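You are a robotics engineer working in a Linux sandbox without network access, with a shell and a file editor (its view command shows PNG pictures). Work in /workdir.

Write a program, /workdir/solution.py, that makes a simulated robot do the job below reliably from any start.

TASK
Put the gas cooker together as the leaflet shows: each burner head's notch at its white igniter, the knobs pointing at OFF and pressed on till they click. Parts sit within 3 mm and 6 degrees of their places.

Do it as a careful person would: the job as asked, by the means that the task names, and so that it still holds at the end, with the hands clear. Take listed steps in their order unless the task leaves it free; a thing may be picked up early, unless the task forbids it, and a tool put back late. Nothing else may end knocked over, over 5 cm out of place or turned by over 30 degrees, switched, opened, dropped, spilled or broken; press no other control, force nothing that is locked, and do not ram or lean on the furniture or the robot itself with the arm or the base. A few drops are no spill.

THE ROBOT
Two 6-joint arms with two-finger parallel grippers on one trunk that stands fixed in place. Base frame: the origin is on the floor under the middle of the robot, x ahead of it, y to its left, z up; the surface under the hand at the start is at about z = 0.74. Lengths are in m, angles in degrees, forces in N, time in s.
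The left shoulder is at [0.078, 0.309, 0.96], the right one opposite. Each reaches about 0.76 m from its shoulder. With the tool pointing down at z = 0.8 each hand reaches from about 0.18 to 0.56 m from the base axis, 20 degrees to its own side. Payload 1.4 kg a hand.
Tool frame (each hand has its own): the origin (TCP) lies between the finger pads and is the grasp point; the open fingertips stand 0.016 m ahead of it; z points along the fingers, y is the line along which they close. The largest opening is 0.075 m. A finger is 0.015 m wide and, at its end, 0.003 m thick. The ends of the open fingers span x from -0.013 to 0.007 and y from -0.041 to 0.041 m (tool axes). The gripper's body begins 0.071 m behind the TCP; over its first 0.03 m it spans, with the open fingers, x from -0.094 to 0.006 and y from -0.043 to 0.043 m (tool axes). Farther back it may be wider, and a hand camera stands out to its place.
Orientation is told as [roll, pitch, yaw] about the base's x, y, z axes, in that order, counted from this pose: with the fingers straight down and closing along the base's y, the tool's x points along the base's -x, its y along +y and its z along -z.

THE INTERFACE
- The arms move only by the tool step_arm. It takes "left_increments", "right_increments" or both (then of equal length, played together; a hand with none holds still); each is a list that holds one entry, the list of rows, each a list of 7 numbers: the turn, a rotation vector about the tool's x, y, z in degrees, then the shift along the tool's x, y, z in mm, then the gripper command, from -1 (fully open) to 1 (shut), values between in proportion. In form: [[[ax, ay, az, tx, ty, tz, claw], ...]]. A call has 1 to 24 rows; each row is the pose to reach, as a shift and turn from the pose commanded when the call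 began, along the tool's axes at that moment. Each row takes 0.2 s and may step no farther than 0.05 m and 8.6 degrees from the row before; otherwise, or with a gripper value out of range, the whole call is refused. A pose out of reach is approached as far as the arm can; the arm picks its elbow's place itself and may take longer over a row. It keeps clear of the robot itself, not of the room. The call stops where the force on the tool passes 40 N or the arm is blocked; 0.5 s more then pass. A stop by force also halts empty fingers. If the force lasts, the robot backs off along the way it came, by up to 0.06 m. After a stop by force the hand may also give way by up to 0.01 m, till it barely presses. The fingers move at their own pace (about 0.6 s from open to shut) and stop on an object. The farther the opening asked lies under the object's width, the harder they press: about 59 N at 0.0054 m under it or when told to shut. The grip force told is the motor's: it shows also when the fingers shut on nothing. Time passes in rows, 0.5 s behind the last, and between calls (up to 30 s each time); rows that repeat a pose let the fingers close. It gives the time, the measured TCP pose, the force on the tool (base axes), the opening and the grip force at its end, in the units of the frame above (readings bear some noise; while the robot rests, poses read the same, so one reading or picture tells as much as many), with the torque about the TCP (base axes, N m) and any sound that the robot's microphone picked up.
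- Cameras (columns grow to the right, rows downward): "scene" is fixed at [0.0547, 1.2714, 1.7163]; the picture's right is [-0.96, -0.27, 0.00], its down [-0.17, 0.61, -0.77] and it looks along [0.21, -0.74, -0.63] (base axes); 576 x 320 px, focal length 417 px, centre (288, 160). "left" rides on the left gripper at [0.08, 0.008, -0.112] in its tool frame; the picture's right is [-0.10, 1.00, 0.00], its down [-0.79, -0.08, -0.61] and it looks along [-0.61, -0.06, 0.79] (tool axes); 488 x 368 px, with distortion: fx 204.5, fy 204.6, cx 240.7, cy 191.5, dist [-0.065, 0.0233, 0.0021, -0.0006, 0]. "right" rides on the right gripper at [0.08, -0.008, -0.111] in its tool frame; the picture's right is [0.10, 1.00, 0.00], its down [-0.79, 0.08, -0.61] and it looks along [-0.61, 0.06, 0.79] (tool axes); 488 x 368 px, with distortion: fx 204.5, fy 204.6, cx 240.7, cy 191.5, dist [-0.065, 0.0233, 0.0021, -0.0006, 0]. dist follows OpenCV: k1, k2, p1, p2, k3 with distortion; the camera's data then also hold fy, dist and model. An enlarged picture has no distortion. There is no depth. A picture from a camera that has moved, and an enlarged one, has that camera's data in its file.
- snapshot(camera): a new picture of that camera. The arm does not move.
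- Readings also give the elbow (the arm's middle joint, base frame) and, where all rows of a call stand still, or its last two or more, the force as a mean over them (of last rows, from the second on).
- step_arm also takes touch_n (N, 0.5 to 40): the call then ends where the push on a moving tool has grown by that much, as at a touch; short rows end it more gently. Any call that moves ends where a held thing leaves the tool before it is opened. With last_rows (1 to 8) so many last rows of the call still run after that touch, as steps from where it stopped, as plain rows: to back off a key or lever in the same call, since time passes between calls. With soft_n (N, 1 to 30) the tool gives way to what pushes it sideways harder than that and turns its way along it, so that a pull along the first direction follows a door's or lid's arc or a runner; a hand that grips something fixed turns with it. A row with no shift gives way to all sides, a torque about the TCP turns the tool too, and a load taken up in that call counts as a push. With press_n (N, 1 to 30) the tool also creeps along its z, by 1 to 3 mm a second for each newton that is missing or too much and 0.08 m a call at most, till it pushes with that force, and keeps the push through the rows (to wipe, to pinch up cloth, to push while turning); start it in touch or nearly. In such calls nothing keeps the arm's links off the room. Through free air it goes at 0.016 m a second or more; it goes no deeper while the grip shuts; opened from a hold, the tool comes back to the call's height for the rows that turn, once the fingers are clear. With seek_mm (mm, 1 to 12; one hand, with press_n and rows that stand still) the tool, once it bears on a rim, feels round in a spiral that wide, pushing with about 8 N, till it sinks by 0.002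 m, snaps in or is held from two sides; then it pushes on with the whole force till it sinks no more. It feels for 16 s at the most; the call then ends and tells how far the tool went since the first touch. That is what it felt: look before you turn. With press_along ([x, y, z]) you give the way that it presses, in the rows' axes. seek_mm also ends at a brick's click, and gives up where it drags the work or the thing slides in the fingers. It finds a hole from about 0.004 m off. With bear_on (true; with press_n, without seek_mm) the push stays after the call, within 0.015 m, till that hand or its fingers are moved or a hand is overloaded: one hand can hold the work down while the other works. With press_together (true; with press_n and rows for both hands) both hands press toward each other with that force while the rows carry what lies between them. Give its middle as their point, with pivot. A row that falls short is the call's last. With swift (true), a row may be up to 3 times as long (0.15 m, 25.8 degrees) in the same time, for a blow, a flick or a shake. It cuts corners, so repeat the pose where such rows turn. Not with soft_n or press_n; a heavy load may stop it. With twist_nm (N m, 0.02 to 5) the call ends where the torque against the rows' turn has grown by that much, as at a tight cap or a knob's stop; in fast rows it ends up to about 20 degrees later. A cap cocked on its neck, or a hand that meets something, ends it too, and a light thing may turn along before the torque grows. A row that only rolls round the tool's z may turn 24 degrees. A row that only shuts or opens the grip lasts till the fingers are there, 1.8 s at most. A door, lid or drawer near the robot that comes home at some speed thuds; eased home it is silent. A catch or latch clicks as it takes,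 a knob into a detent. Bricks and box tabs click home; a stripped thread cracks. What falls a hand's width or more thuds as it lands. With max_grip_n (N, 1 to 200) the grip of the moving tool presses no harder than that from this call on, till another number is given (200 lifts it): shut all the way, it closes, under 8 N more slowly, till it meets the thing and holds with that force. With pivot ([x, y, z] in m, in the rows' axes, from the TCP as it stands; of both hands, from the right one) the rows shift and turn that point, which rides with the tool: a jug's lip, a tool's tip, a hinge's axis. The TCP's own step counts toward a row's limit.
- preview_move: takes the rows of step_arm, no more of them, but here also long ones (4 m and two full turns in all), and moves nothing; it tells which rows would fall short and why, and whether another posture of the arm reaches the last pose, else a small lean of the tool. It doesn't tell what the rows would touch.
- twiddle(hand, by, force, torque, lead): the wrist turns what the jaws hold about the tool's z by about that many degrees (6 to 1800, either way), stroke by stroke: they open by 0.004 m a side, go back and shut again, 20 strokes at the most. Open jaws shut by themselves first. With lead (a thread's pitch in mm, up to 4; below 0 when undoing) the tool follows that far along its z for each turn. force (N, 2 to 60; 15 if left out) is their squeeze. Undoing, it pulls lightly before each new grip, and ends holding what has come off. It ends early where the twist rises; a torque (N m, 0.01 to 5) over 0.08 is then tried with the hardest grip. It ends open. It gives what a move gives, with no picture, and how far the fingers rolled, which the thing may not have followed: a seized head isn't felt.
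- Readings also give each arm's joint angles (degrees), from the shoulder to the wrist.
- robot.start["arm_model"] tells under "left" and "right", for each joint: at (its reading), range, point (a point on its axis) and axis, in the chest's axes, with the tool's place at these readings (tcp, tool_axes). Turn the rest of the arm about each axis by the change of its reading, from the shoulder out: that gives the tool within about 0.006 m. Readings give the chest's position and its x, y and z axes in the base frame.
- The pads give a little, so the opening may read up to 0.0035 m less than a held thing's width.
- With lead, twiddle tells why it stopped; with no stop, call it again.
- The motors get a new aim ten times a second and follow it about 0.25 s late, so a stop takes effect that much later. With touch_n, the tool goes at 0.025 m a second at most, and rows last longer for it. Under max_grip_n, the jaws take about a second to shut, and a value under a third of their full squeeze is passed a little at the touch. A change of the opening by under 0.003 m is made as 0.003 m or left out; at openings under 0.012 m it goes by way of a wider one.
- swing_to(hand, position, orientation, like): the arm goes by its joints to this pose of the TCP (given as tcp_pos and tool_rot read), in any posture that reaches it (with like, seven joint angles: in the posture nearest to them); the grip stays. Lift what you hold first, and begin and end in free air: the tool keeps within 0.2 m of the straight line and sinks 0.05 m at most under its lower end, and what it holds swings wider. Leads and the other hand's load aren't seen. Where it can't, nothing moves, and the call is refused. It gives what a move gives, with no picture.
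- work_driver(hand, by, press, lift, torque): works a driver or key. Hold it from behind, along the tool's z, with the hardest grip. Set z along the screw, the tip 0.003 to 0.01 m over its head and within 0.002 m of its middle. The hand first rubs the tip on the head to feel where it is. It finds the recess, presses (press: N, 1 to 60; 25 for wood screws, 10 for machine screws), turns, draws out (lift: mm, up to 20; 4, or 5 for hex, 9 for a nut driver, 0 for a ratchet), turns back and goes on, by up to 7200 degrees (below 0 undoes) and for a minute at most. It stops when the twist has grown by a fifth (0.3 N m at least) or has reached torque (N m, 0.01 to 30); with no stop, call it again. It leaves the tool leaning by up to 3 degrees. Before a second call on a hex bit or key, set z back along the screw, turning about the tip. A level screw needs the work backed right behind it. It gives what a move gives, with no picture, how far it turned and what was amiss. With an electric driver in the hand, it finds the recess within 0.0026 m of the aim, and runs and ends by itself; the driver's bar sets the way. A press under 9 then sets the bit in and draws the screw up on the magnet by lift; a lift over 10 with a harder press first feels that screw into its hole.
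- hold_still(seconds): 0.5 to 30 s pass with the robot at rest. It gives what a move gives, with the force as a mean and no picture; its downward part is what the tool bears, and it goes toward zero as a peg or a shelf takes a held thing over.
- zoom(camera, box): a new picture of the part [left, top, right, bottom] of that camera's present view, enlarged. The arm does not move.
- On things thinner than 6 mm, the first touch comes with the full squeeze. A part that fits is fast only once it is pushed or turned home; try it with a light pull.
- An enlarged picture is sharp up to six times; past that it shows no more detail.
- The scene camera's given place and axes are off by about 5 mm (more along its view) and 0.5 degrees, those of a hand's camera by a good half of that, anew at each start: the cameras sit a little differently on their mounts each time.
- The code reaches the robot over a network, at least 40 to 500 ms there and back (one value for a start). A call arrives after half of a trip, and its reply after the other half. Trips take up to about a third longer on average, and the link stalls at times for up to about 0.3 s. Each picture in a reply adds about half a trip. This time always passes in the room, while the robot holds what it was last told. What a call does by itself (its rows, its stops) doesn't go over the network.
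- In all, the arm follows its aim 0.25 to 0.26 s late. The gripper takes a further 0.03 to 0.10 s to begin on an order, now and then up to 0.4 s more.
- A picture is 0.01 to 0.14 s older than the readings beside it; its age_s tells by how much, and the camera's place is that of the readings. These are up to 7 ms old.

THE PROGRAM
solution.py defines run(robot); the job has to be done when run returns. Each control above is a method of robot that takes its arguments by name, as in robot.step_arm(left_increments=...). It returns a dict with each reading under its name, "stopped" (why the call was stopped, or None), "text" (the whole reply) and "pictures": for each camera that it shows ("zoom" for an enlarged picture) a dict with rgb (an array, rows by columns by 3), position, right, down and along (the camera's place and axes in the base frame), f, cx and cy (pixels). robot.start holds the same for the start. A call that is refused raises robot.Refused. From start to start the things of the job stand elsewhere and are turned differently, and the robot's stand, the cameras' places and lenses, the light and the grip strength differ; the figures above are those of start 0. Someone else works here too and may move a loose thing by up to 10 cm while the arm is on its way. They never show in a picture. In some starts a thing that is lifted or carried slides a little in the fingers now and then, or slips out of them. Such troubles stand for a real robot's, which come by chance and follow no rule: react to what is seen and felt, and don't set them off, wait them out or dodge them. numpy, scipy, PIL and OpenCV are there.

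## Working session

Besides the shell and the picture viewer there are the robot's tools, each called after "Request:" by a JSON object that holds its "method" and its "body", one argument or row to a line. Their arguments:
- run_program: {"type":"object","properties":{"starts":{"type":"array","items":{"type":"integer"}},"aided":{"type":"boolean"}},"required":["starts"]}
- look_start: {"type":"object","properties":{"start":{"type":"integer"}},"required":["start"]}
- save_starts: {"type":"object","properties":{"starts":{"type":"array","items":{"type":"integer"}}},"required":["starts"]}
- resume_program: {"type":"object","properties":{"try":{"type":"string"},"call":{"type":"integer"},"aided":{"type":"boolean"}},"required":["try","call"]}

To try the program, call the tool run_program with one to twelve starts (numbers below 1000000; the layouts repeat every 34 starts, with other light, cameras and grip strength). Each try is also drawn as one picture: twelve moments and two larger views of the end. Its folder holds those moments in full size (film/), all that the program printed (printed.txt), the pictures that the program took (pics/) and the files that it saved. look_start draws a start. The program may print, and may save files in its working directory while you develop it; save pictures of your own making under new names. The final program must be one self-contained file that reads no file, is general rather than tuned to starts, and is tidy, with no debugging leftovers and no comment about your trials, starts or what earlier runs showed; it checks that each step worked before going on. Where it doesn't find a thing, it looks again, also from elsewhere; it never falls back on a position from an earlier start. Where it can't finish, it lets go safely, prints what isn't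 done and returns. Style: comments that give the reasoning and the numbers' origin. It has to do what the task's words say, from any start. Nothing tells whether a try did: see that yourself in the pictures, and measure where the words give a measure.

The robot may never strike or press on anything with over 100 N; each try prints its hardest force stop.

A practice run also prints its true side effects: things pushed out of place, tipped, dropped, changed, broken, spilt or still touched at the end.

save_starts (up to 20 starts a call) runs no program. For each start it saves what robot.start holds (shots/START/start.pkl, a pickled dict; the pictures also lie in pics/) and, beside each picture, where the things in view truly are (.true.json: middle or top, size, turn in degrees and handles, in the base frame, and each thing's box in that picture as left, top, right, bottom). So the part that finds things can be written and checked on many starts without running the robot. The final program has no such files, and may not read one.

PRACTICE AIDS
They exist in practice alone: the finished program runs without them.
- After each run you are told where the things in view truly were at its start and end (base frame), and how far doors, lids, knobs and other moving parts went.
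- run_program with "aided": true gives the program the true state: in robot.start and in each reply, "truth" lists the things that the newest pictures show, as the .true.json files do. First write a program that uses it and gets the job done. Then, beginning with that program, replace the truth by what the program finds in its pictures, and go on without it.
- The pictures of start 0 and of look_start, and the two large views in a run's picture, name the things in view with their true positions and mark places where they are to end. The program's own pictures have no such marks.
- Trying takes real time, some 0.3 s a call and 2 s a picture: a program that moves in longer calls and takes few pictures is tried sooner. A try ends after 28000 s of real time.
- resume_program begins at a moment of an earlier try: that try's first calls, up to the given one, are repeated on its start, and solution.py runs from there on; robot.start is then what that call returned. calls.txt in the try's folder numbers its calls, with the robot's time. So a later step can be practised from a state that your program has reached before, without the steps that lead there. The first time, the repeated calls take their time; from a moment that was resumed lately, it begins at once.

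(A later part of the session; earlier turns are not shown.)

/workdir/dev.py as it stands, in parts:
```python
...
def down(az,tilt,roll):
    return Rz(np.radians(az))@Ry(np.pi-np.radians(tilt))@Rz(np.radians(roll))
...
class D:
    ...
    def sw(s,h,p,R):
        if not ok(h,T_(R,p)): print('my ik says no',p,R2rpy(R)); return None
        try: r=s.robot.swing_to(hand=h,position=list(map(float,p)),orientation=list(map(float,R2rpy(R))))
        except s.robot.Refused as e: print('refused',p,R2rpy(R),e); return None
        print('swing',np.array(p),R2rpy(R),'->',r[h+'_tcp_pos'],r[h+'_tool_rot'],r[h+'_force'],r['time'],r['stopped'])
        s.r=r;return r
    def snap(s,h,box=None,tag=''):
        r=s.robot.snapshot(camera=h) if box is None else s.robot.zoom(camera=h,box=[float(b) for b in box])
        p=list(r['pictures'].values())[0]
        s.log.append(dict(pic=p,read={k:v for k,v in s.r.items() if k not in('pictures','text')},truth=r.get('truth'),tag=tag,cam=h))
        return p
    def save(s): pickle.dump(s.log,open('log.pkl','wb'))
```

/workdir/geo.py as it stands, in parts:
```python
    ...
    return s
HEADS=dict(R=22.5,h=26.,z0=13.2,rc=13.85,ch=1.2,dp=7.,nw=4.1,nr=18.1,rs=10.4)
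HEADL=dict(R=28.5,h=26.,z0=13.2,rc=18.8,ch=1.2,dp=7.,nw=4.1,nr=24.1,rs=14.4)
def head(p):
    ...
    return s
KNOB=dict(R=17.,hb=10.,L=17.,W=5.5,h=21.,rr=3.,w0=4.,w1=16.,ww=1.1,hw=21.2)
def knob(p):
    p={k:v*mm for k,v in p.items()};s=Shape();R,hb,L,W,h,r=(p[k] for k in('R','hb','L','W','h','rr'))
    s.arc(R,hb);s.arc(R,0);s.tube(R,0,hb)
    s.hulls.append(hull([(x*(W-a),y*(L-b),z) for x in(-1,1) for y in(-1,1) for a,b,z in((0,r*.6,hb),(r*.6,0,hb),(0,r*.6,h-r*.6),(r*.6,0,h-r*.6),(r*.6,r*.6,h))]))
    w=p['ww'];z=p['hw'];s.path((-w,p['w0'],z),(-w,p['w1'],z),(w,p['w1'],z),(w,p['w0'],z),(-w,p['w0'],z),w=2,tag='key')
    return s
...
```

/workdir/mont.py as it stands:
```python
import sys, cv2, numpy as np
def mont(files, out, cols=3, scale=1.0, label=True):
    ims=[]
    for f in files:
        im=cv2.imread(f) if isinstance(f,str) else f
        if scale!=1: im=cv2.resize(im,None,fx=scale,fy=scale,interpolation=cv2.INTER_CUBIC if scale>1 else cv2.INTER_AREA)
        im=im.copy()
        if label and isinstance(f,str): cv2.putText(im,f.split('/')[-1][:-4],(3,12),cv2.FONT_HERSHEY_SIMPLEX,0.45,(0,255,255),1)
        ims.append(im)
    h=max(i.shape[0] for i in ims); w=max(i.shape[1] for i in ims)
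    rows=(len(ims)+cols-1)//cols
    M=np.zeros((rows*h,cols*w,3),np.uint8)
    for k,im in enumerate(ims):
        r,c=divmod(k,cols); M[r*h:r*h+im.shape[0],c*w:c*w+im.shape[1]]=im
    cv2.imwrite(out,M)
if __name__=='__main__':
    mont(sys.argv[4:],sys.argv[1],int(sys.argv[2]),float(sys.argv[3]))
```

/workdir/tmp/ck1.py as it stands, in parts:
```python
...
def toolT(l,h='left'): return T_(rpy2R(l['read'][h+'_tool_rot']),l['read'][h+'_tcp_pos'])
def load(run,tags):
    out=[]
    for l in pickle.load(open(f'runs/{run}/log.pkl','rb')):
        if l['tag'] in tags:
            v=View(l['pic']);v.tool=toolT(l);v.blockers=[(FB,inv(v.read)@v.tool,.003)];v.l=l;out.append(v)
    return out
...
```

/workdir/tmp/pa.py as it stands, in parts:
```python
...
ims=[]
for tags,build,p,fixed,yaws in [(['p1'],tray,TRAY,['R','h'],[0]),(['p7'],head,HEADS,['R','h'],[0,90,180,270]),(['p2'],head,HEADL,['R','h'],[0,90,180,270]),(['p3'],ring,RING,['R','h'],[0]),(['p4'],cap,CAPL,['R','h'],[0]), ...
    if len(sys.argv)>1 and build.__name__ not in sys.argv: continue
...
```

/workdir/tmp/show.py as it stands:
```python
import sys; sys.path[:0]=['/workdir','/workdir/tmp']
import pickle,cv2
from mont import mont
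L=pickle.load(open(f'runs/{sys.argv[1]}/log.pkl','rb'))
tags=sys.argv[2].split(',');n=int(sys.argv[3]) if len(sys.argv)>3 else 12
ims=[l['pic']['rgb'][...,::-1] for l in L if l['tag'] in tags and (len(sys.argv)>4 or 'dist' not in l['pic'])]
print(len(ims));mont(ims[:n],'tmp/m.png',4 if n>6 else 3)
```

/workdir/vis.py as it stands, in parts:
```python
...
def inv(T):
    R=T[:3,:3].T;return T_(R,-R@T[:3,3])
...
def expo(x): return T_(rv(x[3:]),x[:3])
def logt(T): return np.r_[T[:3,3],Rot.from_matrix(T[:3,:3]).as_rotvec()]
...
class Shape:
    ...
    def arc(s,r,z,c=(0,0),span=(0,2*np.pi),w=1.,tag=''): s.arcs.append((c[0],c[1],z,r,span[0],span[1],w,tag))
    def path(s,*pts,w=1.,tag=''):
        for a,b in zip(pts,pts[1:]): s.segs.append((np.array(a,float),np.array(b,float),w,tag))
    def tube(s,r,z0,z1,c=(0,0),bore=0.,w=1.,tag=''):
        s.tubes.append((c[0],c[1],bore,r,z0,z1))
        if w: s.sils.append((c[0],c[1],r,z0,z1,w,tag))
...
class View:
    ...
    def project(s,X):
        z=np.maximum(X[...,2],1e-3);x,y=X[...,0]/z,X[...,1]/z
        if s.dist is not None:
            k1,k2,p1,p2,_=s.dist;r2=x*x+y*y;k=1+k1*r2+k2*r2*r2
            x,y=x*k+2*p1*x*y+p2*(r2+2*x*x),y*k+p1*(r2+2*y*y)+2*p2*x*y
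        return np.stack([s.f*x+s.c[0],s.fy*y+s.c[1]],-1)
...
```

View /workdir/tmp/m.png

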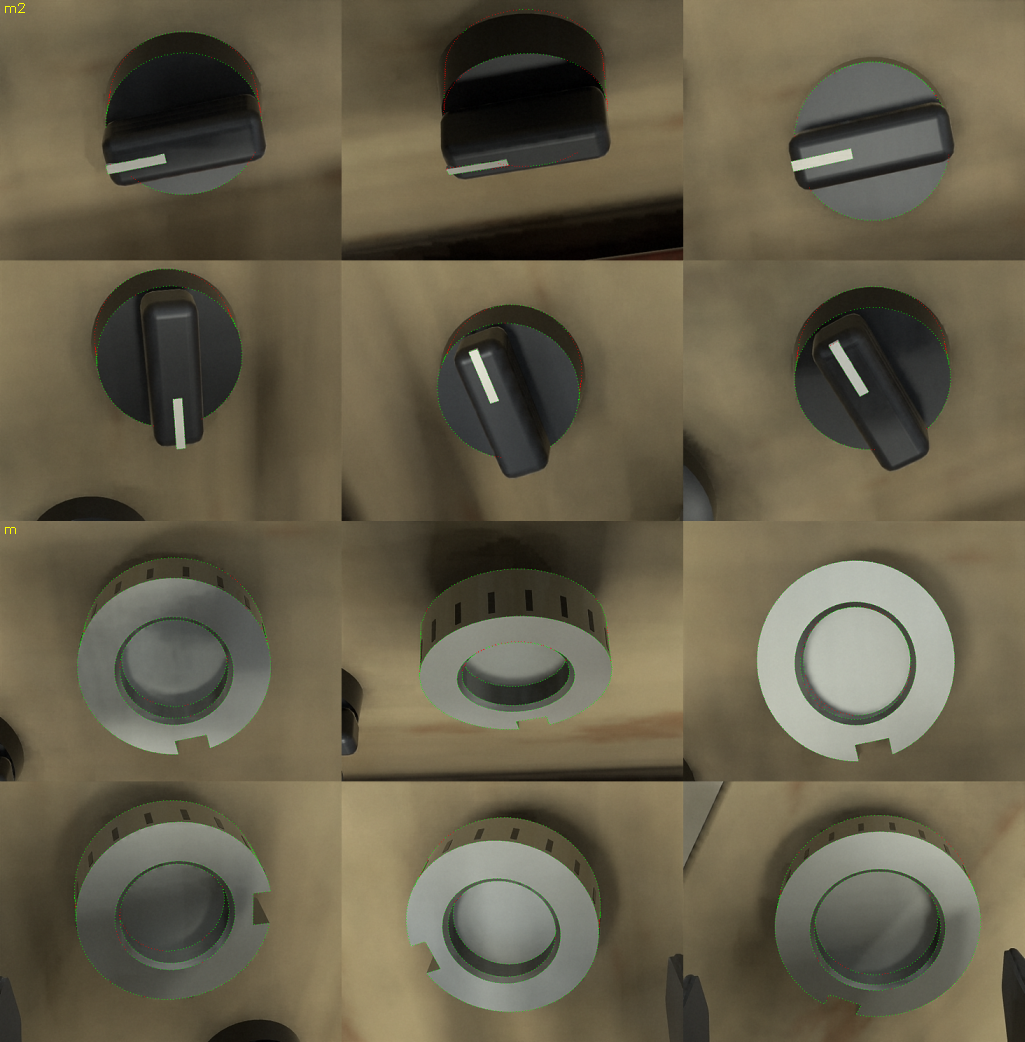

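```bash
cd /workdir; python3 - <<'E'
s=open('geo.py').read()
s=s.replace("HEADS=dict(R=22.5,h=26.,z0=13.2,rc=13.85,ch=1.2,dp=7.,nw=4.1,nr=18.1,rs=10.4)","HEADS=dict(R=22.5,h=26.,z0=13.25,rc=13.85,ch=1.2,dp=6.85,nw=4.1,nr=18.1,rs=10.4)")
s=s.replace("HEADL=dict(R=28.5,h=26.,z0=13.2,rc=18.8,ch=1.2,dp=7.,nw=4.1,nr=24.1,rs=14.4)","HEADL=dict(R=28.5,h=26.,z0=13.25,rc=18.83,ch=1.2,dp=6.85,nw=5.18,nr=24.1,rs=14.4)")
s=s.replace("KNOB=dict(R=17.,hb=10.,L=17.,W=5.5,h=21.,rr=3.,w0=4.,w1=16.,ww=1.1,hw=21.2)","KNOB=dict(R=16.,R0=17.,hb=10.,L=16.,W=5.5,h=21.,rr=3.,w0=3.6,w1=15.5,ww=1.,hw=21.2)")
s=s.replace("s.arc(R,hb);s.arc(R,0);s.tube(R,0,hb)","s.arc(R,hb);s.arc(p['R0'],0);s.tube(R,0,hb,w=0)")
open('geo.py','w').write(s)
s=open('tmp/pa.py').read()
s=s.replace("knob,KNOB,['R','h']","knob,KNOB,['hw']")
open('tmp/pa.py','w').write(s)
E
python3 tmp/pa.py knob; python3 mont.py tmp/m.png 1 0.8 tmp/m.png
```

```text
0.61 0.64 0.87 0.70 0.74 0.58 0.59 0.87 0.66 0.73 
R=17.00, R0=18.00, hb=9.00, L=16.00, W=5.50, h=21.00, rr=3.00, w0=3.94, w1=16.57, ww=1.07, hw=21.20
    [-0.5 -2.9 -0.3] [-0.3 -0.1  0.5]
    [ 2.6 -3.1 -1.9] [-0.1  0.   0.7]
    [-3.  -3.6  2.7] [-0.4 -0.5  0.5]
    [-0.6 -6.7 -1.9] [-0.3  0.2  0.5]
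    [-1.8 -1.1 -1.6] [0.  0.  0.7]
    [ 4.4 -0.7 -0.5] [ 0.2 -0.1  0.4]
    [ 5.3  2.  -2.1] [0.1 0.1 0.4]
    [ 4.3 -2.8  2.9] [ 0.5 -0.2  0.6]
    [ 7.7 -2.1 -2. ] [-0.2 -0.1  0.4]
    [ 2.1 -1.4 -1.8] [-0.   0.3  0.7]
```

View /workdir/tmp/m.png

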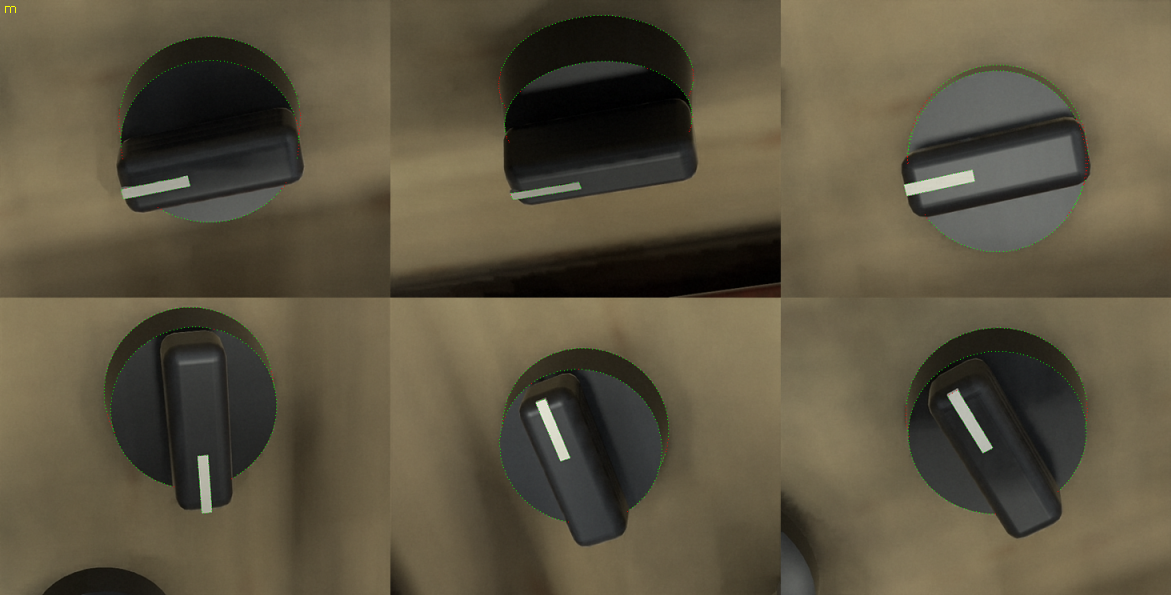

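```bash
cd /workdir; sed -i 's/^KNOB=.*/KNOB=dict(R=17.,R0=18.,hb=9.,L=17.,W=5.5,h=21.,rr=3.,w0=3.94,w1=16.57,ww=1.07,hw=21.2)/' geo.py; cat > tmp/reg.py <<'E'
import sys; sys.path[:0]=['/workdir','/workdir/tmp']
from ck1 import *
from scipy.optimize import least_squares
D_=pickle.load(open('tmp/err.pkl','rb'))
def chain(a):
    R=Rz(a[0]);ax=[np.array([0,0,1.])];P=[np.zeros(3)];p=R@[.02,0,0];C=[]
    ax.append(R[:,1]);P.append(p);R=R@Ry(a[1]);C.append(p+R@[0,0,L1/2]);p=p+R@[0,0,L1]
    ax.append(R[:,1]);P.append(p);R=R@Ry(a[2]);C.append(p+R@[-.05,0,.125]);p=p+R@[-.06,0,.245]
    ax.append(R[:,1]);P.append(p);R=R@Ry(a[3]);C.append(p+R@[0,0,.06]);p=p+R@[0,0,L3]
    ax.append(R[:,0]);P.append(p);R=R@Rx(a[4]);ax.append(R[:,2]);P.append(p);R=R@Rz(a[5]);C.append(p+R@[.01,0,.06])
    return ax,P,C
M=[1.2,1.,.45,.9]
def tau(a):
    ax,P,C=chain(a);t=np.zeros(6)
    for j in range(1,6):
        for k in range(min(j-1,3),4): t[j]+=ax[j]@np.cross(C[k]-P[j],[0,0,-9.81*M[k]])
    return t
def run(rows,use,verbose=True):
    rows=[r for r in rows if r['q']>.45]
    A=[ik('left',r['tool']) for r in rows];TA=[tau(a) for a in A]
    SG=[]
    for r,a in zip(rows,A):
        c=r['cmd'];c=c if np.shape(c)==(4,4) else T_(c[1],c[0])
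        SG.append(np.tanh((ik('left',c)-a)/np.radians(.15)))
    m0=rows[0]['mount'];ck=rows[0]['ck']
    Ls=[np.linalg.cholesky(np.linalg.inv(np.linalg.inv(r['H'])*4+np.diag([.0003]*3+[.001]*3)**2)).T for r in rows]
    def parts(x): return x[:6],x[6:12],x[12:18],x[18:24],x[24:30],x[30:36]
    def pred(x,i):
        off,K,B,mo,c,G=parts(x)
        a=A[i]+np.radians(off+use[0]*K*TA[i]+use[1]*B*SG[i]+use[2]*G*(A[i]-np.mean(A,0)))
        cam=fk('left',a)@m0@expo(mo*[mm,mm,mm,.01745,.01745,.01745])
        return logt(inv(rows[i]['T'])@inv(cam)@ck@expo(c*[mm,mm,mm,.01745,.01745,.01745]))
    sd=np.r_[[4]*6,[3]*6,[1]*6,3,3,3,.3,.3,.3,1,1,1,.02,.02,.5,[2]*6]
    def res(x): return np.r_[np.concatenate([Ls[i]@pred(x,i) for i in range(len(rows))]),x/sd]
    s=least_squares(res,np.zeros(36),loss='soft_l1',f_scale=2)
    E=np.array([pred(s.x,i) for i in range(len(rows))])
    print(use,len(rows),'cost %.0f'%s.cost,'mad',np.round(1.48*np.median(np.abs(E),0)*[1e3,1e3,1e3,57.3,57.3,57.3],2))
    if verbose:
        for n,v in zip('off K B mount ck G'.split(),parts(s.x)):
            if np.abs(v).max()>1e-3: print('    ',n,np.round(v,2))
    return s.x
if __name__=='__main__':
  for k,rows in D_.items():
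    print(k)
    for use in[(0,0,0),(1,0,0),(1,1,0),(1,1,1)]: run(rows,use,use!=(0,0,0))
E
python3 tmp/reg.py
```

```text
007_start2
(0, 0, 0) 40 cost 160 mad [1.49 0.54 0.48 0.36 0.18 0.14]
(1, 0, 0) 40 cost 129 mad [1.09 0.56 0.38 0.29 0.16 0.12]
     off [-0.02 -1.39  1.2  -2.56 -0.52  1.06]
     K [-0.    0.08 -0.12  0.27  0.37  1.27]
     mount [ 0.46 -1.31  2.32 -0.4  -0.02 -0.02]
     ck [ 0.22  4.44  4.15 -0.02  0.   -0.  ]
(1, 1, 0) 40 cost 66 mad [0.4  0.41 0.38 0.26 0.18 0.09]
     off [ 0.05 -0.93  0.42 -2.55 -0.48  1.18]
     K [-0.    0.06 -0.01  0.14  0.16  0.45]
     B [-0.18 -0.01 -0.01 -0.03 -0.08 -0.03]
     mount [ 0.4  -1.67  2.31 -0.44 -0.01 -0.01]
     ck [ 0.2   5.57  3.23 -0.02  0.   -0.07]
(1, 1, 1) 40 cost 59 mad [0.42 0.43 0.26 0.25 0.2  0.07]
     off [ 0.01 -0.43  1.33 -3.16 -0.5   1.19]
     K [-0.   -0.05 -0.03  0.23  0.38  0.25]
     B [-0.19 -0.01 -0.01 -0.04 -0.08 -0.  ]
     mount [ 0.55 -1.28  1.75 -0.44 -0.03 -0.03]
     ck [ 0.17  3.93  2.18 -0.02 -0.   -0.11]
     G [ 0.17  0.53 -0.31 -0.02  0.23 -0.05]
007_start5
(0, 0, 0) 40 cost 219 mad [1.7  1.11 0.85 0.64 0.31 0.22]
(1, 0, 0) 40 cost 167 mad [0.97 0.99 0.9  0.56 0.35 0.22]
     off [-0.9  -1.98  1.62 -1.21 -0.45  1.03]
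     K [-0.    0.12 -0.1   0.23  0.62  1.24]
     mount [ 0.11  0.89  5.34 -0.26 -0.1  -0.07]
     ck [ 0.05 -0.53  4.94  0.02  0.01 -0.36]
(1, 1, 0) 40 cost 93 mad [0.35 0.76 0.89 0.45 0.32 0.14]
     off [-0.85 -1.78  1.32 -1.35 -0.44  1.  ]
     K [ 0.    0.11 -0.04  0.3   0.46 -0.23]
     B [-0.17 -0.02 -0.03 -0.05 -0.06 -0.07]
     mount [-0.01 -0.3   6.65 -0.23 -0.08 -0.05]
     ck [-0.13 -1.57  2.7   0.02  0.01 -0.31]
(1, 1, 1) 40 cost 79 mad [0.32 0.54 0.68 0.33 0.31 0.16]
     off [-0.89 -0.79  2.66 -2.16 -0.5   0.99]
     K [ 0.   -0.04 -0.15  0.38  0.04 -0.83]
     B [-0.17 -0.01 -0.02 -0.03 -0.06 -0.03]
     mount [ 0.21  0.53  5.74 -0.26 -0.12 -0.09]
     ck [-0.04 -0.94  1.46  0.02  0.01 -0.32]
     G [ 0.04  0.29 -0.6  -0.23  0.   -0.07]
007_start10
(0, 0, 0) 40 cost 241 mad [1.06 1.19 0.97 0.56 0.29 0.18]
(1, 0, 0) 40 cost 210 mad [0.9  0.99 0.74 0.43 0.23 0.17]
     off [ 0.73 -0.78  0.67  0.87 -0.28 -1.81]
     K [-0.    0.07  0.04  0.35  0.48  2.07]
     mount [-1.08  0.42  5.31 -0.22  0.2   0.17]
     ck [-0.57 -8.65  3.49 -0.07 -0.05  0.98]
(1, 1, 0) 40 cost 166 mad [0.51 0.72 0.55 0.37 0.24 0.16]
     off [ 0.8  -0.49  0.33  0.86 -0.3  -1.75]
     K [0.   0.06 0.07 0.33 0.28 0.92]
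     B [-0.16 -0.03  0.01  0.02 -0.06 -0.02]
     mount [-0.82  0.24  5.14 -0.26  0.17  0.14]
     ck [-0.56 -7.79  3.29 -0.06 -0.04  0.97]
(1, 1, 1) 40 cost 164 mad [0.52 0.63 0.59 0.36 0.27 0.16]
     off [ 0.81 -0.53  0.93  0.39 -0.35 -1.75]
     K [-0.    0.08  0.01  0.54  1.17  0.47]
     B [-0.15 -0.03  0.    0.01 -0.06 -0.02]
     mount [-0.69  0.61  4.59 -0.21  0.15  0.12]
     ck [-0.56 -7.73  2.18 -0.06 -0.05  0.98]
     G [-0.02 -0.22 -0.    0.29  0.55 -0.01]
```

```bash
cd /workdir; python3 tmp/show.py 008_start2 own,grip 12 all; python3 mont.py tmp/m.png 1 0.6 tmp/m.png; cat tmp/st.py | head -30; python3 - <<'E'
import pickle
d=pickle.load(open('/workdir/shots/0/start.pkl','rb'))
print(d.keys());print(d['text'][:1500])
E
```

```text
16
import sys; sys.path.insert(0,'/workdir')
from dev import *
for run in ['007_start2']:
    S=pickle.load(open(f'runs/{run}/steps.pkl','rb'))
    for i,(T,r) in enumerate(S[:96]):
        M=T_(rpy2R(r['left_tool_rot']),r['left_tcp_pos'])
        a=np.degrees(ik('left',M));c=np.degrees(ik('left',T))
        if i<64 or i%2: print(i,np.round((T[:3,3]-S[0][0][:3,3])*1000),np.round((M[:3,3]-T[:3,3])*1000,1),np.round(c[:4],1),np.round(a-c,2),r['left_force'])
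for run in ['007_start2','007_start5','007_start10']:
    L=[l for l in pickle.load(open(f'runs/{run}/log.pkl','rb')) if l['tag']=='cal']
    A=np.array([np.degrees(ik('left',T_(rpy2R(l['read']['left_tool_rot']),l['read']['left_tcp_pos']))) for l in L])
    C=np.array([np.degrees(ik('left',l['cmd'])) for l in L])
    s=np.sign(C[1:]-A[:-1]);E=(A-C)[1:]
    for j in range(6):
        print(j,'up %.2f+-%.2f'%(E[s[:,j]>0,j].mean(),E[s[:,j]>0,j].std()),'dn %.2f+-%.2f'%(E[s[:,j]<0,j].mean(),E[s[:,j]<0,j].std()))
print(L[0]['truth'][:2])
dict_keys(['stopped', 'text', 'time', 'left_tcp_pos', 'left_tool_rot', 'left_force', 'left_torque', 'left_width', 'left_grip_force', 'left_joint angles', 'left_elbow', 'right_tcp_pos', 'right_tool_rot', 'right_force', 'right_torque', 'right_width', 'right_grip_force', 'right_joint angles', 'right_elbow', 'chest position', 'chest axes', 'pictures', 'arm_model'])
time: 0.0
left_tcp_pos: [0.2839, 0.4327, 0.9851]
left_tool_rot: [0.7, 0.2, 0.3]
left_force: [-0.9, 0.5, 0.1]
left_torque: [0.02, -0.01, 0.04]
left_width: 0.075
left_grip_force: 0.1
left_joint angles: [-25.9, 5.8, 0.0, 97.4, 76.7, 90.8, -25.7]
left_elbow: [0.102, 0.32, 1.223]
right_tcp_pos: [0.2969, -0.1508, 0.9884]
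right_tool_rot: [1.0, -0.3, 0.3]
right_force: [0.4, 0.1, -0.6]
right_torque: [-0.02, 0.0, 0.02]
right_width: 0.075
right_grip_force: 0.1
right_joint angles: [27.6, 9.3, 0.0, 92.6, 77.4, 89.3, 27.4]
right_elbow: [0.116, -0.2708, 1.2209]
chest position: [-0.0001, 0.0, 0.96]
chest axes: [[1.0, 0.0004, 0.0], [-0.0004, 1.0, 0.0], [0.0, 0.0, 1.0]]
```

View /workdir/tmp/m.png

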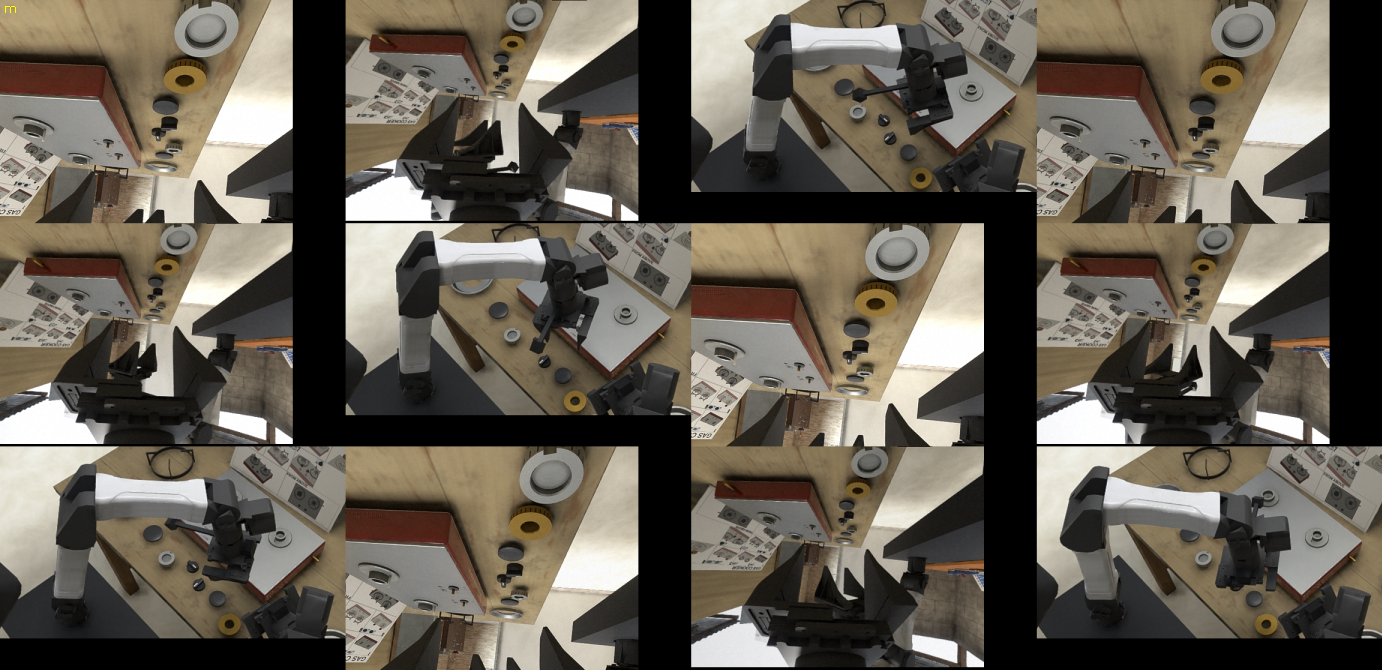

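```bash
cd /workdir; python3 tmp/st.py | cut -c1-150 | sed -n '1,64p;81,98p'
```

```text
0 [0. 0. 0.] [-1.8  0.3  5. ] [-6.6 39.  70.9 70.1] [-0.18 -0.77  0.1   0.5  -0.32  0.52] [-1.5, 0.6, 1.0]
1 [ 0.  0. -2.] [0.2 0.3 6.6] [-6.6 39.  71.3 69.7] [-0.17 -0.85 -0.22  0.4  -0.37  0.53] [1.0, 0.1, 2.2]
2 [ 0.  0. -4.] [0.7 0.2 7.7] [-6.6 39.1 71.6 69.3] [-0.17 -0.76 -0.62  0.71 -0.37  0.53] [-0.5, -0.1, 1.1]
3 [ 0.  0. -6.] [1.  0.6 7.7] [-6.6 39.2 72.  68.9] [-0.09 -0.93 -0.36  0.42 -0.29  0.61] [5.2, -1.2, 2.4]
4 [ 0.  0. -8.] [1.2 0.3 7.6] [-6.6 39.2 72.3 68.5] [-0.12 -0.77 -0.59  0.59 -0.28  0.58] [2.9, 0.6, 2.5]
5 [  0.   0. -10.] [0.6 0.4 7.5] [-6.6 39.3 72.6 68.1] [-0.1  -0.83 -0.46  0.61 -0.27  0.5 ] [-0.7, -0.3, 1.7]
6 [  0.   0. -12.] [0.2 0.4 7.1] [-6.6 39.4 73.  67.6] [-0.15 -0.92 -0.22  0.47 -0.37  0.45] [0.1, -0.8, 1.1]
7 [  0.   0. -14.] [0.5 0.4 7.5] [-6.6 39.4 73.3 67.2] [-0.11 -0.98 -0.22  0.43 -0.28  0.49] [-0.2, -0.2, 1.8]
8 [  0.   0. -12.] [0.5 0.4 5.4] [-6.6 39.4 73.  67.6] [-0.11 -0.9   0.13  0.   -0.28  0.49] [-2.8, -0.1, 0.6]
9 [  0.   0. -10.] [0.3 0.2 3.3] [-6.6 39.3 72.6 68.1] [-0.13 -0.76  0.39 -0.31 -0.27  0.47] [-7.6, 0.5, -0.6]
10 [ 0.  0. -8.] [0.2 0.6 1.5] [-6.6 39.2 72.3 68.5] [-0.12 -0.62  0.58 -0.53 -0.36  0.48] [-7.1, -0.5, -2.2]
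11 [ 0.  0. -6.] [-0.6  0.7  0.4] [-6.6 39.2 72.  68.9] [-0.11 -0.68  0.95 -0.74 -0.35  0.49] [-6.0, 1.0, -0.5]
12 [ 0.  0. -4.] [-0.1  0.9  0.1] [-6.6 39.1 71.6 69.3] [-0.08 -0.55  0.8  -0.72 -0.35  0.52] [-4.7, 0.5, -0.7]
13 [ 0.  0. -2.] [0.5 0.6 0.4] [-6.6 39.  71.3 69.7] [-0.11 -0.51  0.65 -0.71 -0.36  0.49] [0.1, -0.3, -0.3]
14 [0. 0. 0.] [-0.3  0.7 -1. ] [-6.6 39.  70.9 70.1] [-0.1  -0.46  0.92 -0.83 -0.34  0.5 ] [-5.5, 0.3, -1.3]
15 [0. 0. 2.] [ 0.1  0.8 -0.8] [-6.6 38.9 70.5 70.6] [-0.08 -0.37  0.72 -0.72 -0.34  0.52] [-4.0, 0.3, -1.3]
16 [0. 0. 4.] [-0.5  1.  -1.2] [-6.6 38.9 70.1 71. ] [-0.06 -0.3   0.74 -0.6  -0.32  0.54] [-7.0, 0.8, -1.4]
17 [0. 0. 6.] [-0.6  0.8 -1.9] [-6.6 38.8 69.8 71.4] [-0.08 -0.2   0.74 -0.61 -0.31  0.52] [-3.4, 0.7, -1.6]
18 [0. 0. 8.] [-0.5  0.9 -2.1] [-6.6 38.8 69.4 71.8] [-0.07 -0.17  0.75 -0.64 -0.31  0.53] [-8.2, 1.1, -2.7]
19 [ 0.  0. 10.] [-0.8  0.9 -3.6] [-6.6 38.7 69.  72.3] [-0.07 -0.11  1.01 -0.86 -0.3   0.53] [-2.1, 0.1, -2.0]
20 [ 0.  0. 12.] [-0.1  0.6 -2.8] [-6.6 38.7 68.6 72.7] [-0.1  -0.06  0.72 -0.73 -0.31  0.5 ] [0.6, -1.3, -0.6]
21 [ 0.  0. 14.] [-1.3  1.3 -2.7] [-6.6 38.7 68.2 73.1] [-0.02 -0.07  0.76 -0.46 -0.28  0.58] [-3.6, 0.4, -4.1]
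22 [ 0.  0. 16.] [-0.8  1.  -3.5] [-6.6 38.7 67.8 73.6] [-0.04 -0.03  0.87 -0.7  -0.29  0.46] [-3.9, 0.8, -2.0]
23 [ 0.  0. 18.] [-0.9  0.2 -4. ] [-6.6 38.6 67.4 74. ] [-0.16 -0.03  0.98 -0.82 -0.29  0.44] [3.9, -0.2, -1.3]
24 [ 0.  0. 16.] [-0.4  0.8 -2.1] [-6.6 38.7 67.8 73.6] [-0.08 -0.05  0.57 -0.48 -0.3   0.52] [-0.6, 0.3, -0.5]
25 [ 0.  0. 14.] [-0.3  1.  -0.3] [-6.6 38.7 68.2 73.1] [-0.04 -0.06  0.17 -0.08 -0.3   0.46] [-0.5, -0.4, -1.1]
26 [ 0.  0. 12.] [0.1 0.9 1.6] [-6.6 38.7 68.6 72.7] [-0.05 -0.09 -0.23  0.25 -0.31  0.45] [3.3, -0.2, 0.7]
27 [ 0.  0. 10.] [-0.8  1.1  1. ] [-6.6 38.7 69.  72.3] [-0.03 -0.1  -0.04  0.27 -0.29  0.47] [3.4, -0.3, 1.3]
28 [0. 0. 8.] [-0.7  0.7  1.9] [-6.6 38.8 69.4 71.8] [-0.08 -0.19 -0.11  0.34 -0.3   0.42] [4.2, -0.3, 1.4]
29 [0. 0. 6.] [-0.5  1.   2.3] [-6.6 38.8 69.8 71.4] [-0.04 -0.16 -0.25  0.45 -0.3   0.46] [3.3, 0.0, 1.4]
30 [0. 0. 4.] [-0.7  0.7  2.9] [-6.6 38.9 70.1 71. ] [-0.1  -0.33 -0.13  0.39 -0.31  0.5 ] [2.8, 0.1, 1.2]
31 [0. 0. 2.] [0.3 1.  4.1] [-6.6 38.9 70.5 70.6] [-0.04 -0.34 -0.43  0.5  -0.33  0.46] [1.7, -0.8, 1.6]
32 [-2.  0.  2.] [0.1 0.4 1.3] [-6.6 38.4 71.4 70.2] [-0.12  0.14 -0.5   0.5  -0.29  0.48] [8.1, -1.0, 1.7]
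33 [-4.  0.  2.] [-0.8  1.6 -2.2] [-6.6 37.9 72.2 69.9] [ 0.02  0.52 -0.24  0.36 -0.33  0.52] [7.4, -0.4, 1.9]
34 [-6.  0.  2.] [-0.8  1.1 -4.5] [-6.7 37.4 73.  69.6] [-0.04  1.03 -0.49  0.49 -0.29  0.56] [5.1, -1.1, 0.9]
35 [-8.  0.  2.] [-1.5  1.6 -5.1] [-6.7 36.9 73.8 69.3] [ 0.03  1.08 -0.37  0.53 -0.27  0.53] [6.9, -0.8, 0.0]
36 [-10.   0.   2.] [-1.1  1.6 -5. ] [-6.7 36.4 74.6 68.9] [ 0.04  1.06 -0.39  0.46 -0.28  0.54] [5.9, -0.1, 0.2]
37 [-12.   0.   2.] [-1.  1. -5.] [-6.8 35.9 75.4 68.6] [-0.05  1.11 -0.45  0.48 -0.28  0.55] [11.2, -1.2, 2.0]
38 [-14.   0.   2.] [-0.8  1.6 -4.9] [-6.8 35.5 76.2 68.3] [ 0.03  1.13 -0.51  0.51 -0.28  0.63] [7.7, -0.3, 0.1]
39 [-16.   0.   2.] [-1.   1.7 -4.5] [-6.8 35.  77.  68. ] [ 0.05  1.06 -0.48  0.55 -0.28  0.55] [6.5, -0.5, -0.4]
40 [-14.   0.   2.] [-3.   1.9 -4.7] [-6.8 35.5 76.2 68.3] [ 0.05  0.69  0.19  0.36 -0.27  0.55] [-1.6, 0.4, -0.7]
41 [-12.   0.   2.] [-4.5  1.9 -4.4] [-6.8 35.9 75.4 68.6] [ 0.02  0.21  0.87  0.05 -0.28  0.52] [-2.4, 0.6, -1.8]
42 [-10.   0.   2.] [-2.1  1.6 -1.4] [-6.7 36.4 74.6 68.9] [ 0.03 -0.15  0.62 -0.14 -0.27  0.53] [-2.7, 1.0, -0.4]
43 [-8.  0.  2.] [-1.1  1.7  0.8] [-6.7 36.9 73.8 69.3] [ 0.08 -0.63  0.79 -0.44 -0.23  0.48] [-5.6, 1.3, -0.8]
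44 [-6.  0.  2.] [0.2 1.1 2.8] [-6.7 37.4 73.  69.6] [-0.   -0.88  0.67 -0.56 -0.29  0.4 ] [-5.9, 0.6, -1.2]
45 [-4.  0.  2.] [-0.1  1.   2. ] [-6.6 37.9 72.2 69.9] [-0.02 -0.94  0.94 -0.78 -0.29  0.38] [-5.9, 0.9, -2.1]
46 [-2.  0.  2.] [0.1 1.  2.5] [-6.6 38.4 71.4 70.2] [-0.01 -0.8   0.62 -0.5  -0.27  0.39] [-7.3, -0.6, -2.0]
47 [0. 0. 2.] [0.7 1.1 3.4] [-6.6 38.9 70.5 70.6] [ 0.01 -0.89  0.55 -0.53 -0.3   0.31] [-0.7, -0.6, 0.2]
48 [2. 0. 2.] [-0.3  0.8  2.8] [-6.5 39.4 69.7 70.9] [-0.03 -0.8   0.59 -0.36 -0.26  0.27] [-12.5, 1.9, -2.4]
49 [4. 0. 2.] [0.5 0.3 2.6] [-6.5 40.  68.8 71.2] [-0.09 -0.8   0.6  -0.58 -0.29  0.21] [-6.5, 0.5, -0.1]
50 [6. 0. 2.] [-0.2  0.6  2.1] [-6.5 40.5 67.9 71.6] [-0.06 -0.87  0.86 -0.67 -0.27  0.24] [-10.5, 0.3, -1.4]
51 [8. 0. 2.] [0.1 0.2 2.5] [-6.5 41.  67.  72. ] [-0.11 -0.91  0.82 -0.69 -0.29  0.19] [-8.4, 1.0, -2.5]
52 [10.  0.  2.] [0.  0.  2.2] [-6.4 41.6 66.1 72.3] [-0.14 -0.93  0.93 -0.78 -0.29  0.16] [-6.2, -0.1, -1.0]
53 [12.  0.  2.] [0.2 0.3 2.7] [-6.4 42.1 65.2 72.7] [-0.09 -0.78  0.6  -0.49 -0.27  0.21] [-9.9, 0.1, -2.0]
54 [14.  0.  2.] [0.4 0.  2.3] [-6.4 42.7 64.2 73.1] [-0.12 -0.84  0.77 -0.7  -0.29  0.08] [-6.2, -0.3, -1.5]
55 [16.  0.  2.] [ 0.1 -0.3  3.4] [-6.3 43.2 63.3 73.5] [-0.16 -0.93  0.69 -0.53 -0.29  0.04] [-6.4, -0.4, -1.5]
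56 [14.  0.  2.] [2.2 0.  3.5] [-6.4 42.7 64.2 73.1] [-0.1  -0.47 -0.14 -0.26 -0.3   0.1 ] [-1.9, 0.1, -0.7]
57 [12.  0.  2.] [ 1.6 -0.7  1.4] [-6.4 42.1 65.2 72.7] [-0.18  0.12 -0.58  0.18 -0.23  0.12] [7.6, -0.9, 1.4]
58 [10.  0.  2.] [-0.7  0.5 -1.7] [-6.4 41.6 66.1 72.3] [-0.06  0.45 -0.28  0.37 -0.24  0.14] [6.3, -0.9, 1.5]
59 [8. 0. 2.] [-0.9  0.7 -4.1] [-6.5 41.  67.  72. ] [-0.05  0.91 -0.44  0.47 -0.3   0.15] [5.8, 0.1, 1.2]
60 [6. 0. 2.] [-1.5  0.4 -6.6] [-6.5 40.5 67.9 71.6] [-0.1   1.27 -0.41  0.47 -0.26  0.21] [1.1, 0.0, -0.5]
61 [4. 0. 2.] [-1.   0.8 -5.9] [-6.5 40.  68.8 71.2] [-0.05  1.15 -0.38  0.37 -0.28  0.25] [6.3, 0.0, 0.4]
62 [2. 0. 2.] [-0.5  1.1 -5.4] [-6.5 39.4 69.7 70.9] [ 0.    1.37 -0.83  0.71 -0.27  0.31] [6.8, -0.6, 0.0]
63 [0. 0. 2.] [-0.6  1.6 -5.7] [-6.6 38.9 70.5 70.6] [ 0.06  1.22 -0.53  0.45 -0.28  0.36] [6.6, -0.6, 0.6]
0 up -0.11+-0.10 dn 0.09+-0.10
1 up -0.68+-0.19 dn 0.85+-0.18
2 up -0.52+-0.13 dn 0.53+-0.27
3 up -0.44+-0.24 dn 0.34+-0.28
4 up -0.51+-0.13 dn 0.48+-0.19
5 up -0.43+-0.18 dn 0.45+-0.15
0 up -0.20+-0.11 dn 0.14+-0.13
1 up -0.66+-0.18 dn 0.77+-0.17
2 up -0.43+-0.19 dn 0.55+-0.16
3 up -0.42+-0.20 dn 0.43+-0.17
4 up -0.54+-0.14 dn 0.54+-0.10
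5 up -0.32+-0.13 dn 0.30+-0.15
0 up -0.24+-0.11 dn 0.19+-0.16
1 up -0.59+-0.22 dn 0.67+-0.20
2 up -0.49+-0.18 dn 0.59+-0.19
3 up -0.46+-0.21 dn 0.46+-0.24
4 up -0.69+-0.11 dn 0.57+-0.15
5 up -0.45+-0.16 dn 0.32+-0.13
```

```bash
cd /workdir; cat > solution.py <<'E'
import sys
sys.path.insert(0,'/workdir')
from dev import *
from vis import *
def run(robot):
    d=D(robot);out=open('out.txt','w');sys.stdout=out
    d.sw('left',[.38,.2,.97],down(-30,0,0))
    d.sw('right',[.36,-.14,1.02],down(80,72,0))
    for g in(-1,1):
        for az in(0,-90,50):
            d.sw('left',[.39,.03,.95],down(az,0,0))
            d.r=robot.step_arm(left_increments=[[[0,0,0,0,0,0,g]]*5])
            p=d.snap('right',tag='full');u,v=project(p,[.39,.03,.97])
            d.snap('right',[u-60,v-45,u+60,v+45],tag='grip')
            d.snap('right',[u-130,v-70,u+130,v+125],tag='wide')
    d.sw('right',[.3,-.35,1.0],down(0,0,0))
    d.sw('left',[.33,.45,.9],down(20,0,0))
    for g in(-1,-.6,-.2,.2,.6,1):
        d.r=robot.step_arm(left_increments=[[[0,0,0,0,0,0,g]]*5]);print(g,d.r['left_width'],d.r['left_grip_force'])
        d.snap('left',[160,130,330,258],tag='own')
    print(robot.preview_move(left_increments=[[[0,0,0,0,0,10,1]]]))
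    d.sw('right',[.34,-.1,1.05],down(120,15,0));d.snap('right',tag='plat')
    d.sw('left',[.36,.3,1.02],down(-100,10,0));d.snap('left',tag='plat')
    d.sw('left',[.3,.3,1.05],down(0,-25,0));d.snap('left',tag='plat')
    d.save();out.close();sys.stdout=sys.__stdout__
E
```

```text
(no output)
```

Request:
{"method": "run_program", "body": {
  "starts": [2]
}}

```text
start 2: the program ran to its end; ended at 36 s after 46 calls; force stops 0; side effects: none; picture: runs/009_start2/film.png
truly, at the start (base frame, m): gas cooker middle [0.559, 0.215, 0.786], turned -91.0 degrees; burner tray middle [0.386, 0.592, 0.747], turned 164.0 degrees; large burner head middle [0.31, -0.032, 0.753], turned 10.0 degrees; brass flame ring middle [0.325, 0.053, 0.747], turned 177.0 degrees; large burner cap middle [0.366, 0.431, 0.747], turned 173.0 degrees; pan support middle [0.596, 0.623, 0.77], turned 95.0 degrees; burner tray middle [0.449, -0.191, 0.747], turned -144.0 degrees; small burner head middle [0.335, 0.324, 0.753], turned 102.0 degrees; small burner cap middle [0.354, 0.132, 0.747], turned -100.0 degrees; pan support middle [0.674, -0.151, 0.77], turned 50.0 degrees; control knob middle [0.348, 0.202, 0.75], turned 95.0 degrees; control knob middle [0.374, 0.259, 0.75], turned 179.0 degrees
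truly, at the end (base frame, m): gas cooker middle [0.559, 0.215, 0.786], turned -91.0 degrees; burner tray middle [0.386, 0.592, 0.747], turned 164.0 degrees; large burner head middle [0.31, -0.032, 0.753], turned 10.0 degrees; brass flame ring middle [0.325, 0.053, 0.747], turned 177.0 degrees; large burner cap middle [0.366, 0.431, 0.747], turned 173.0 degrees; pan support middle [0.596, 0.623, 0.77], turned 95.0 degrees; burner tray middle [0.449, -0.191, 0.747], turned -144.0 degrees; small burner head middle [0.335, 0.324, 0.753], turned 102.0 degrees; small burner cap middle [0.354, 0.132, 0.747], turned -100.0 degrees; pan support middle [0.674, -0.151, 0.77], turned 50.0 degrees; control knob middle [0.348, 0.202, 0.75], turned 95.0 degrees; control knob middle [0.374, 0.259, 0.75], turned 179.0 degrees
```

```bash
cd /workdir; cut -c1-250 runs/009_start2/out.txt | grep -v swing; python3 tmp/show.py 009_start2 grip,wide 12; python3 mont.py tmp/m.png 1 0.7 tmp/m.png
```

```text
my ik says no [0.39, 0.03, 0.95] [0. 0. 0.]
my ik says no [0.39, 0.03, 0.95] [  0.   0. -90.]
my ik says no [0.39, 0.03, 0.95] [0. 0. 0.]
my ik says no [0.39, 0.03, 0.95] [  0.   0. -90.]
-1 0.075 0.1
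-0.6 0.0601 0.1
-0.2 0.045 0.1
0.2 0.0301 0.0
0.6 0.0149 0.0
1 0.0 42.1
{'stopped': None, 'text': 'every row is in reach', 'every row is in reach': '', 'pictures': {}}
my ik says no [0.34, -0.1, 1.05] [  0. -15. 120.]
my ik says no [0.36, 0.3, 1.02] [   0.  -10. -100.]
my ik says no [0.3, 0.3, 1.05] [ 0. 25.  0.]
12
```

View /workdir/tmp/m.png

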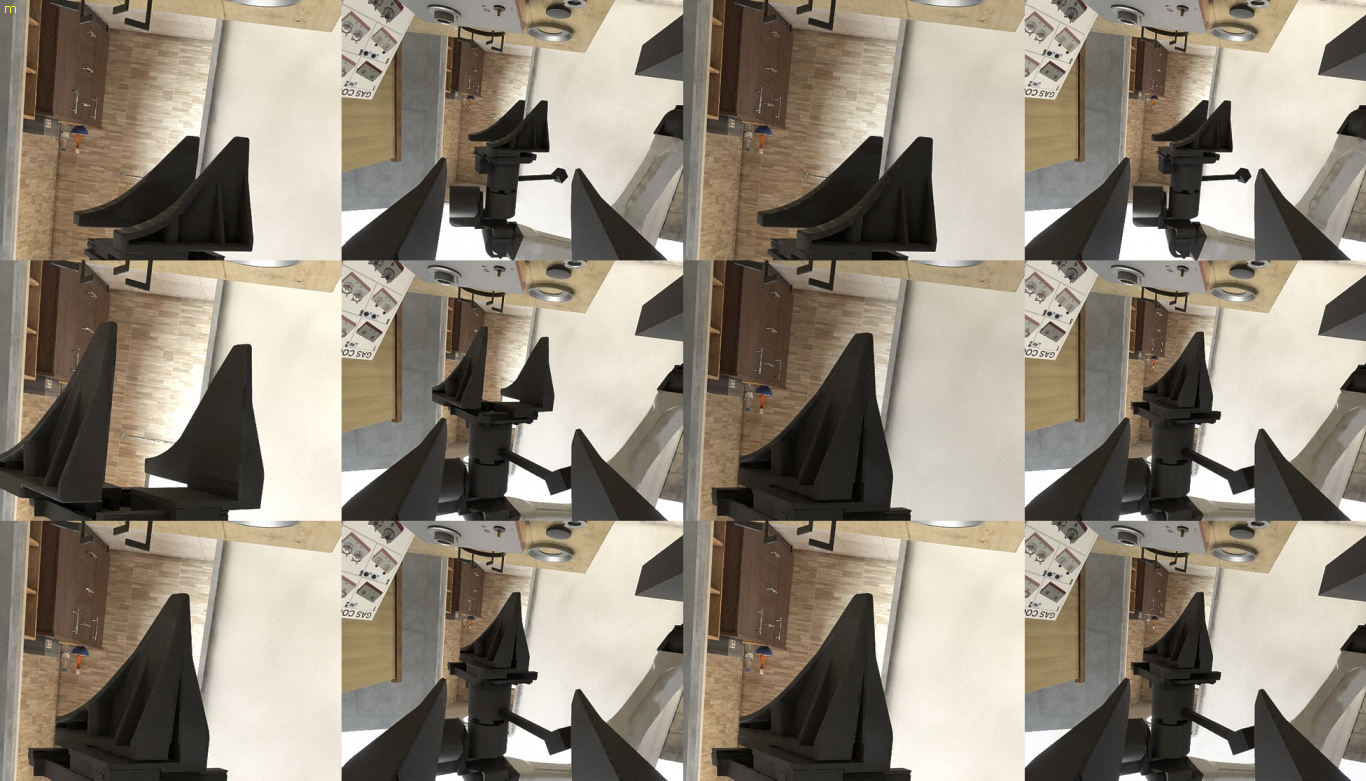

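```bash
cd /workdir; cat > tmp/fg.py <<'E'
import sys; sys.path[:0]=['/workdir','/workdir/tmp']
from ck1 import *
L=pickle.load(open('runs/009_start2/log.pkl','rb'))
G=[l for l in L if l['tag']=='grip'];Wd=[l for l in L if l['tag']=='wide']
def rect(l,y,S,x0,x1,z0,z1):
    v=View(l['pic']);T=inv(v.read)@toolT(l)
    x,z=np.meshgrid(np.arange(x0,x1,1/S),np.arange(z0,z1,1/S))
    uv=v.project(app(T,np.stack([x,x*0+y,z],-1)*mm))
    im=cv2.remap(v.rgb[...,::-1],uv[...,0].astype('f4'),uv[...,1].astype('f4'),cv2.INTER_CUBIC)
    im=(255*(im/255)**.55).astype('u1')
    st=10 if S>3 else 20
    for a in range(-300,300,st):
        cv2.line(im,(int((a-x0)*S),0),(int((a-x0)*S),im.shape[0]),(0,0,255) if a==0 else(0,200,0),1)
        cv2.line(im,(0,int((a-z0)*S)),(im.shape[1],int((a-z0)*S)),(0,0,255) if a==0 else(0,200,0),1)
    print(inv(T)[:3,3]);return im
mont([rect(G[0],-37.5,5,-110,30,-90,50),rect(Wd[0],0,2,-190,160,-300,50)],'tmp/m.png',2)
E
python3 tmp/fg.py
```

```text
[-0.2127 -0.4201 -0.0008]
[-0.2127 -0.4201 -0.0008]
```

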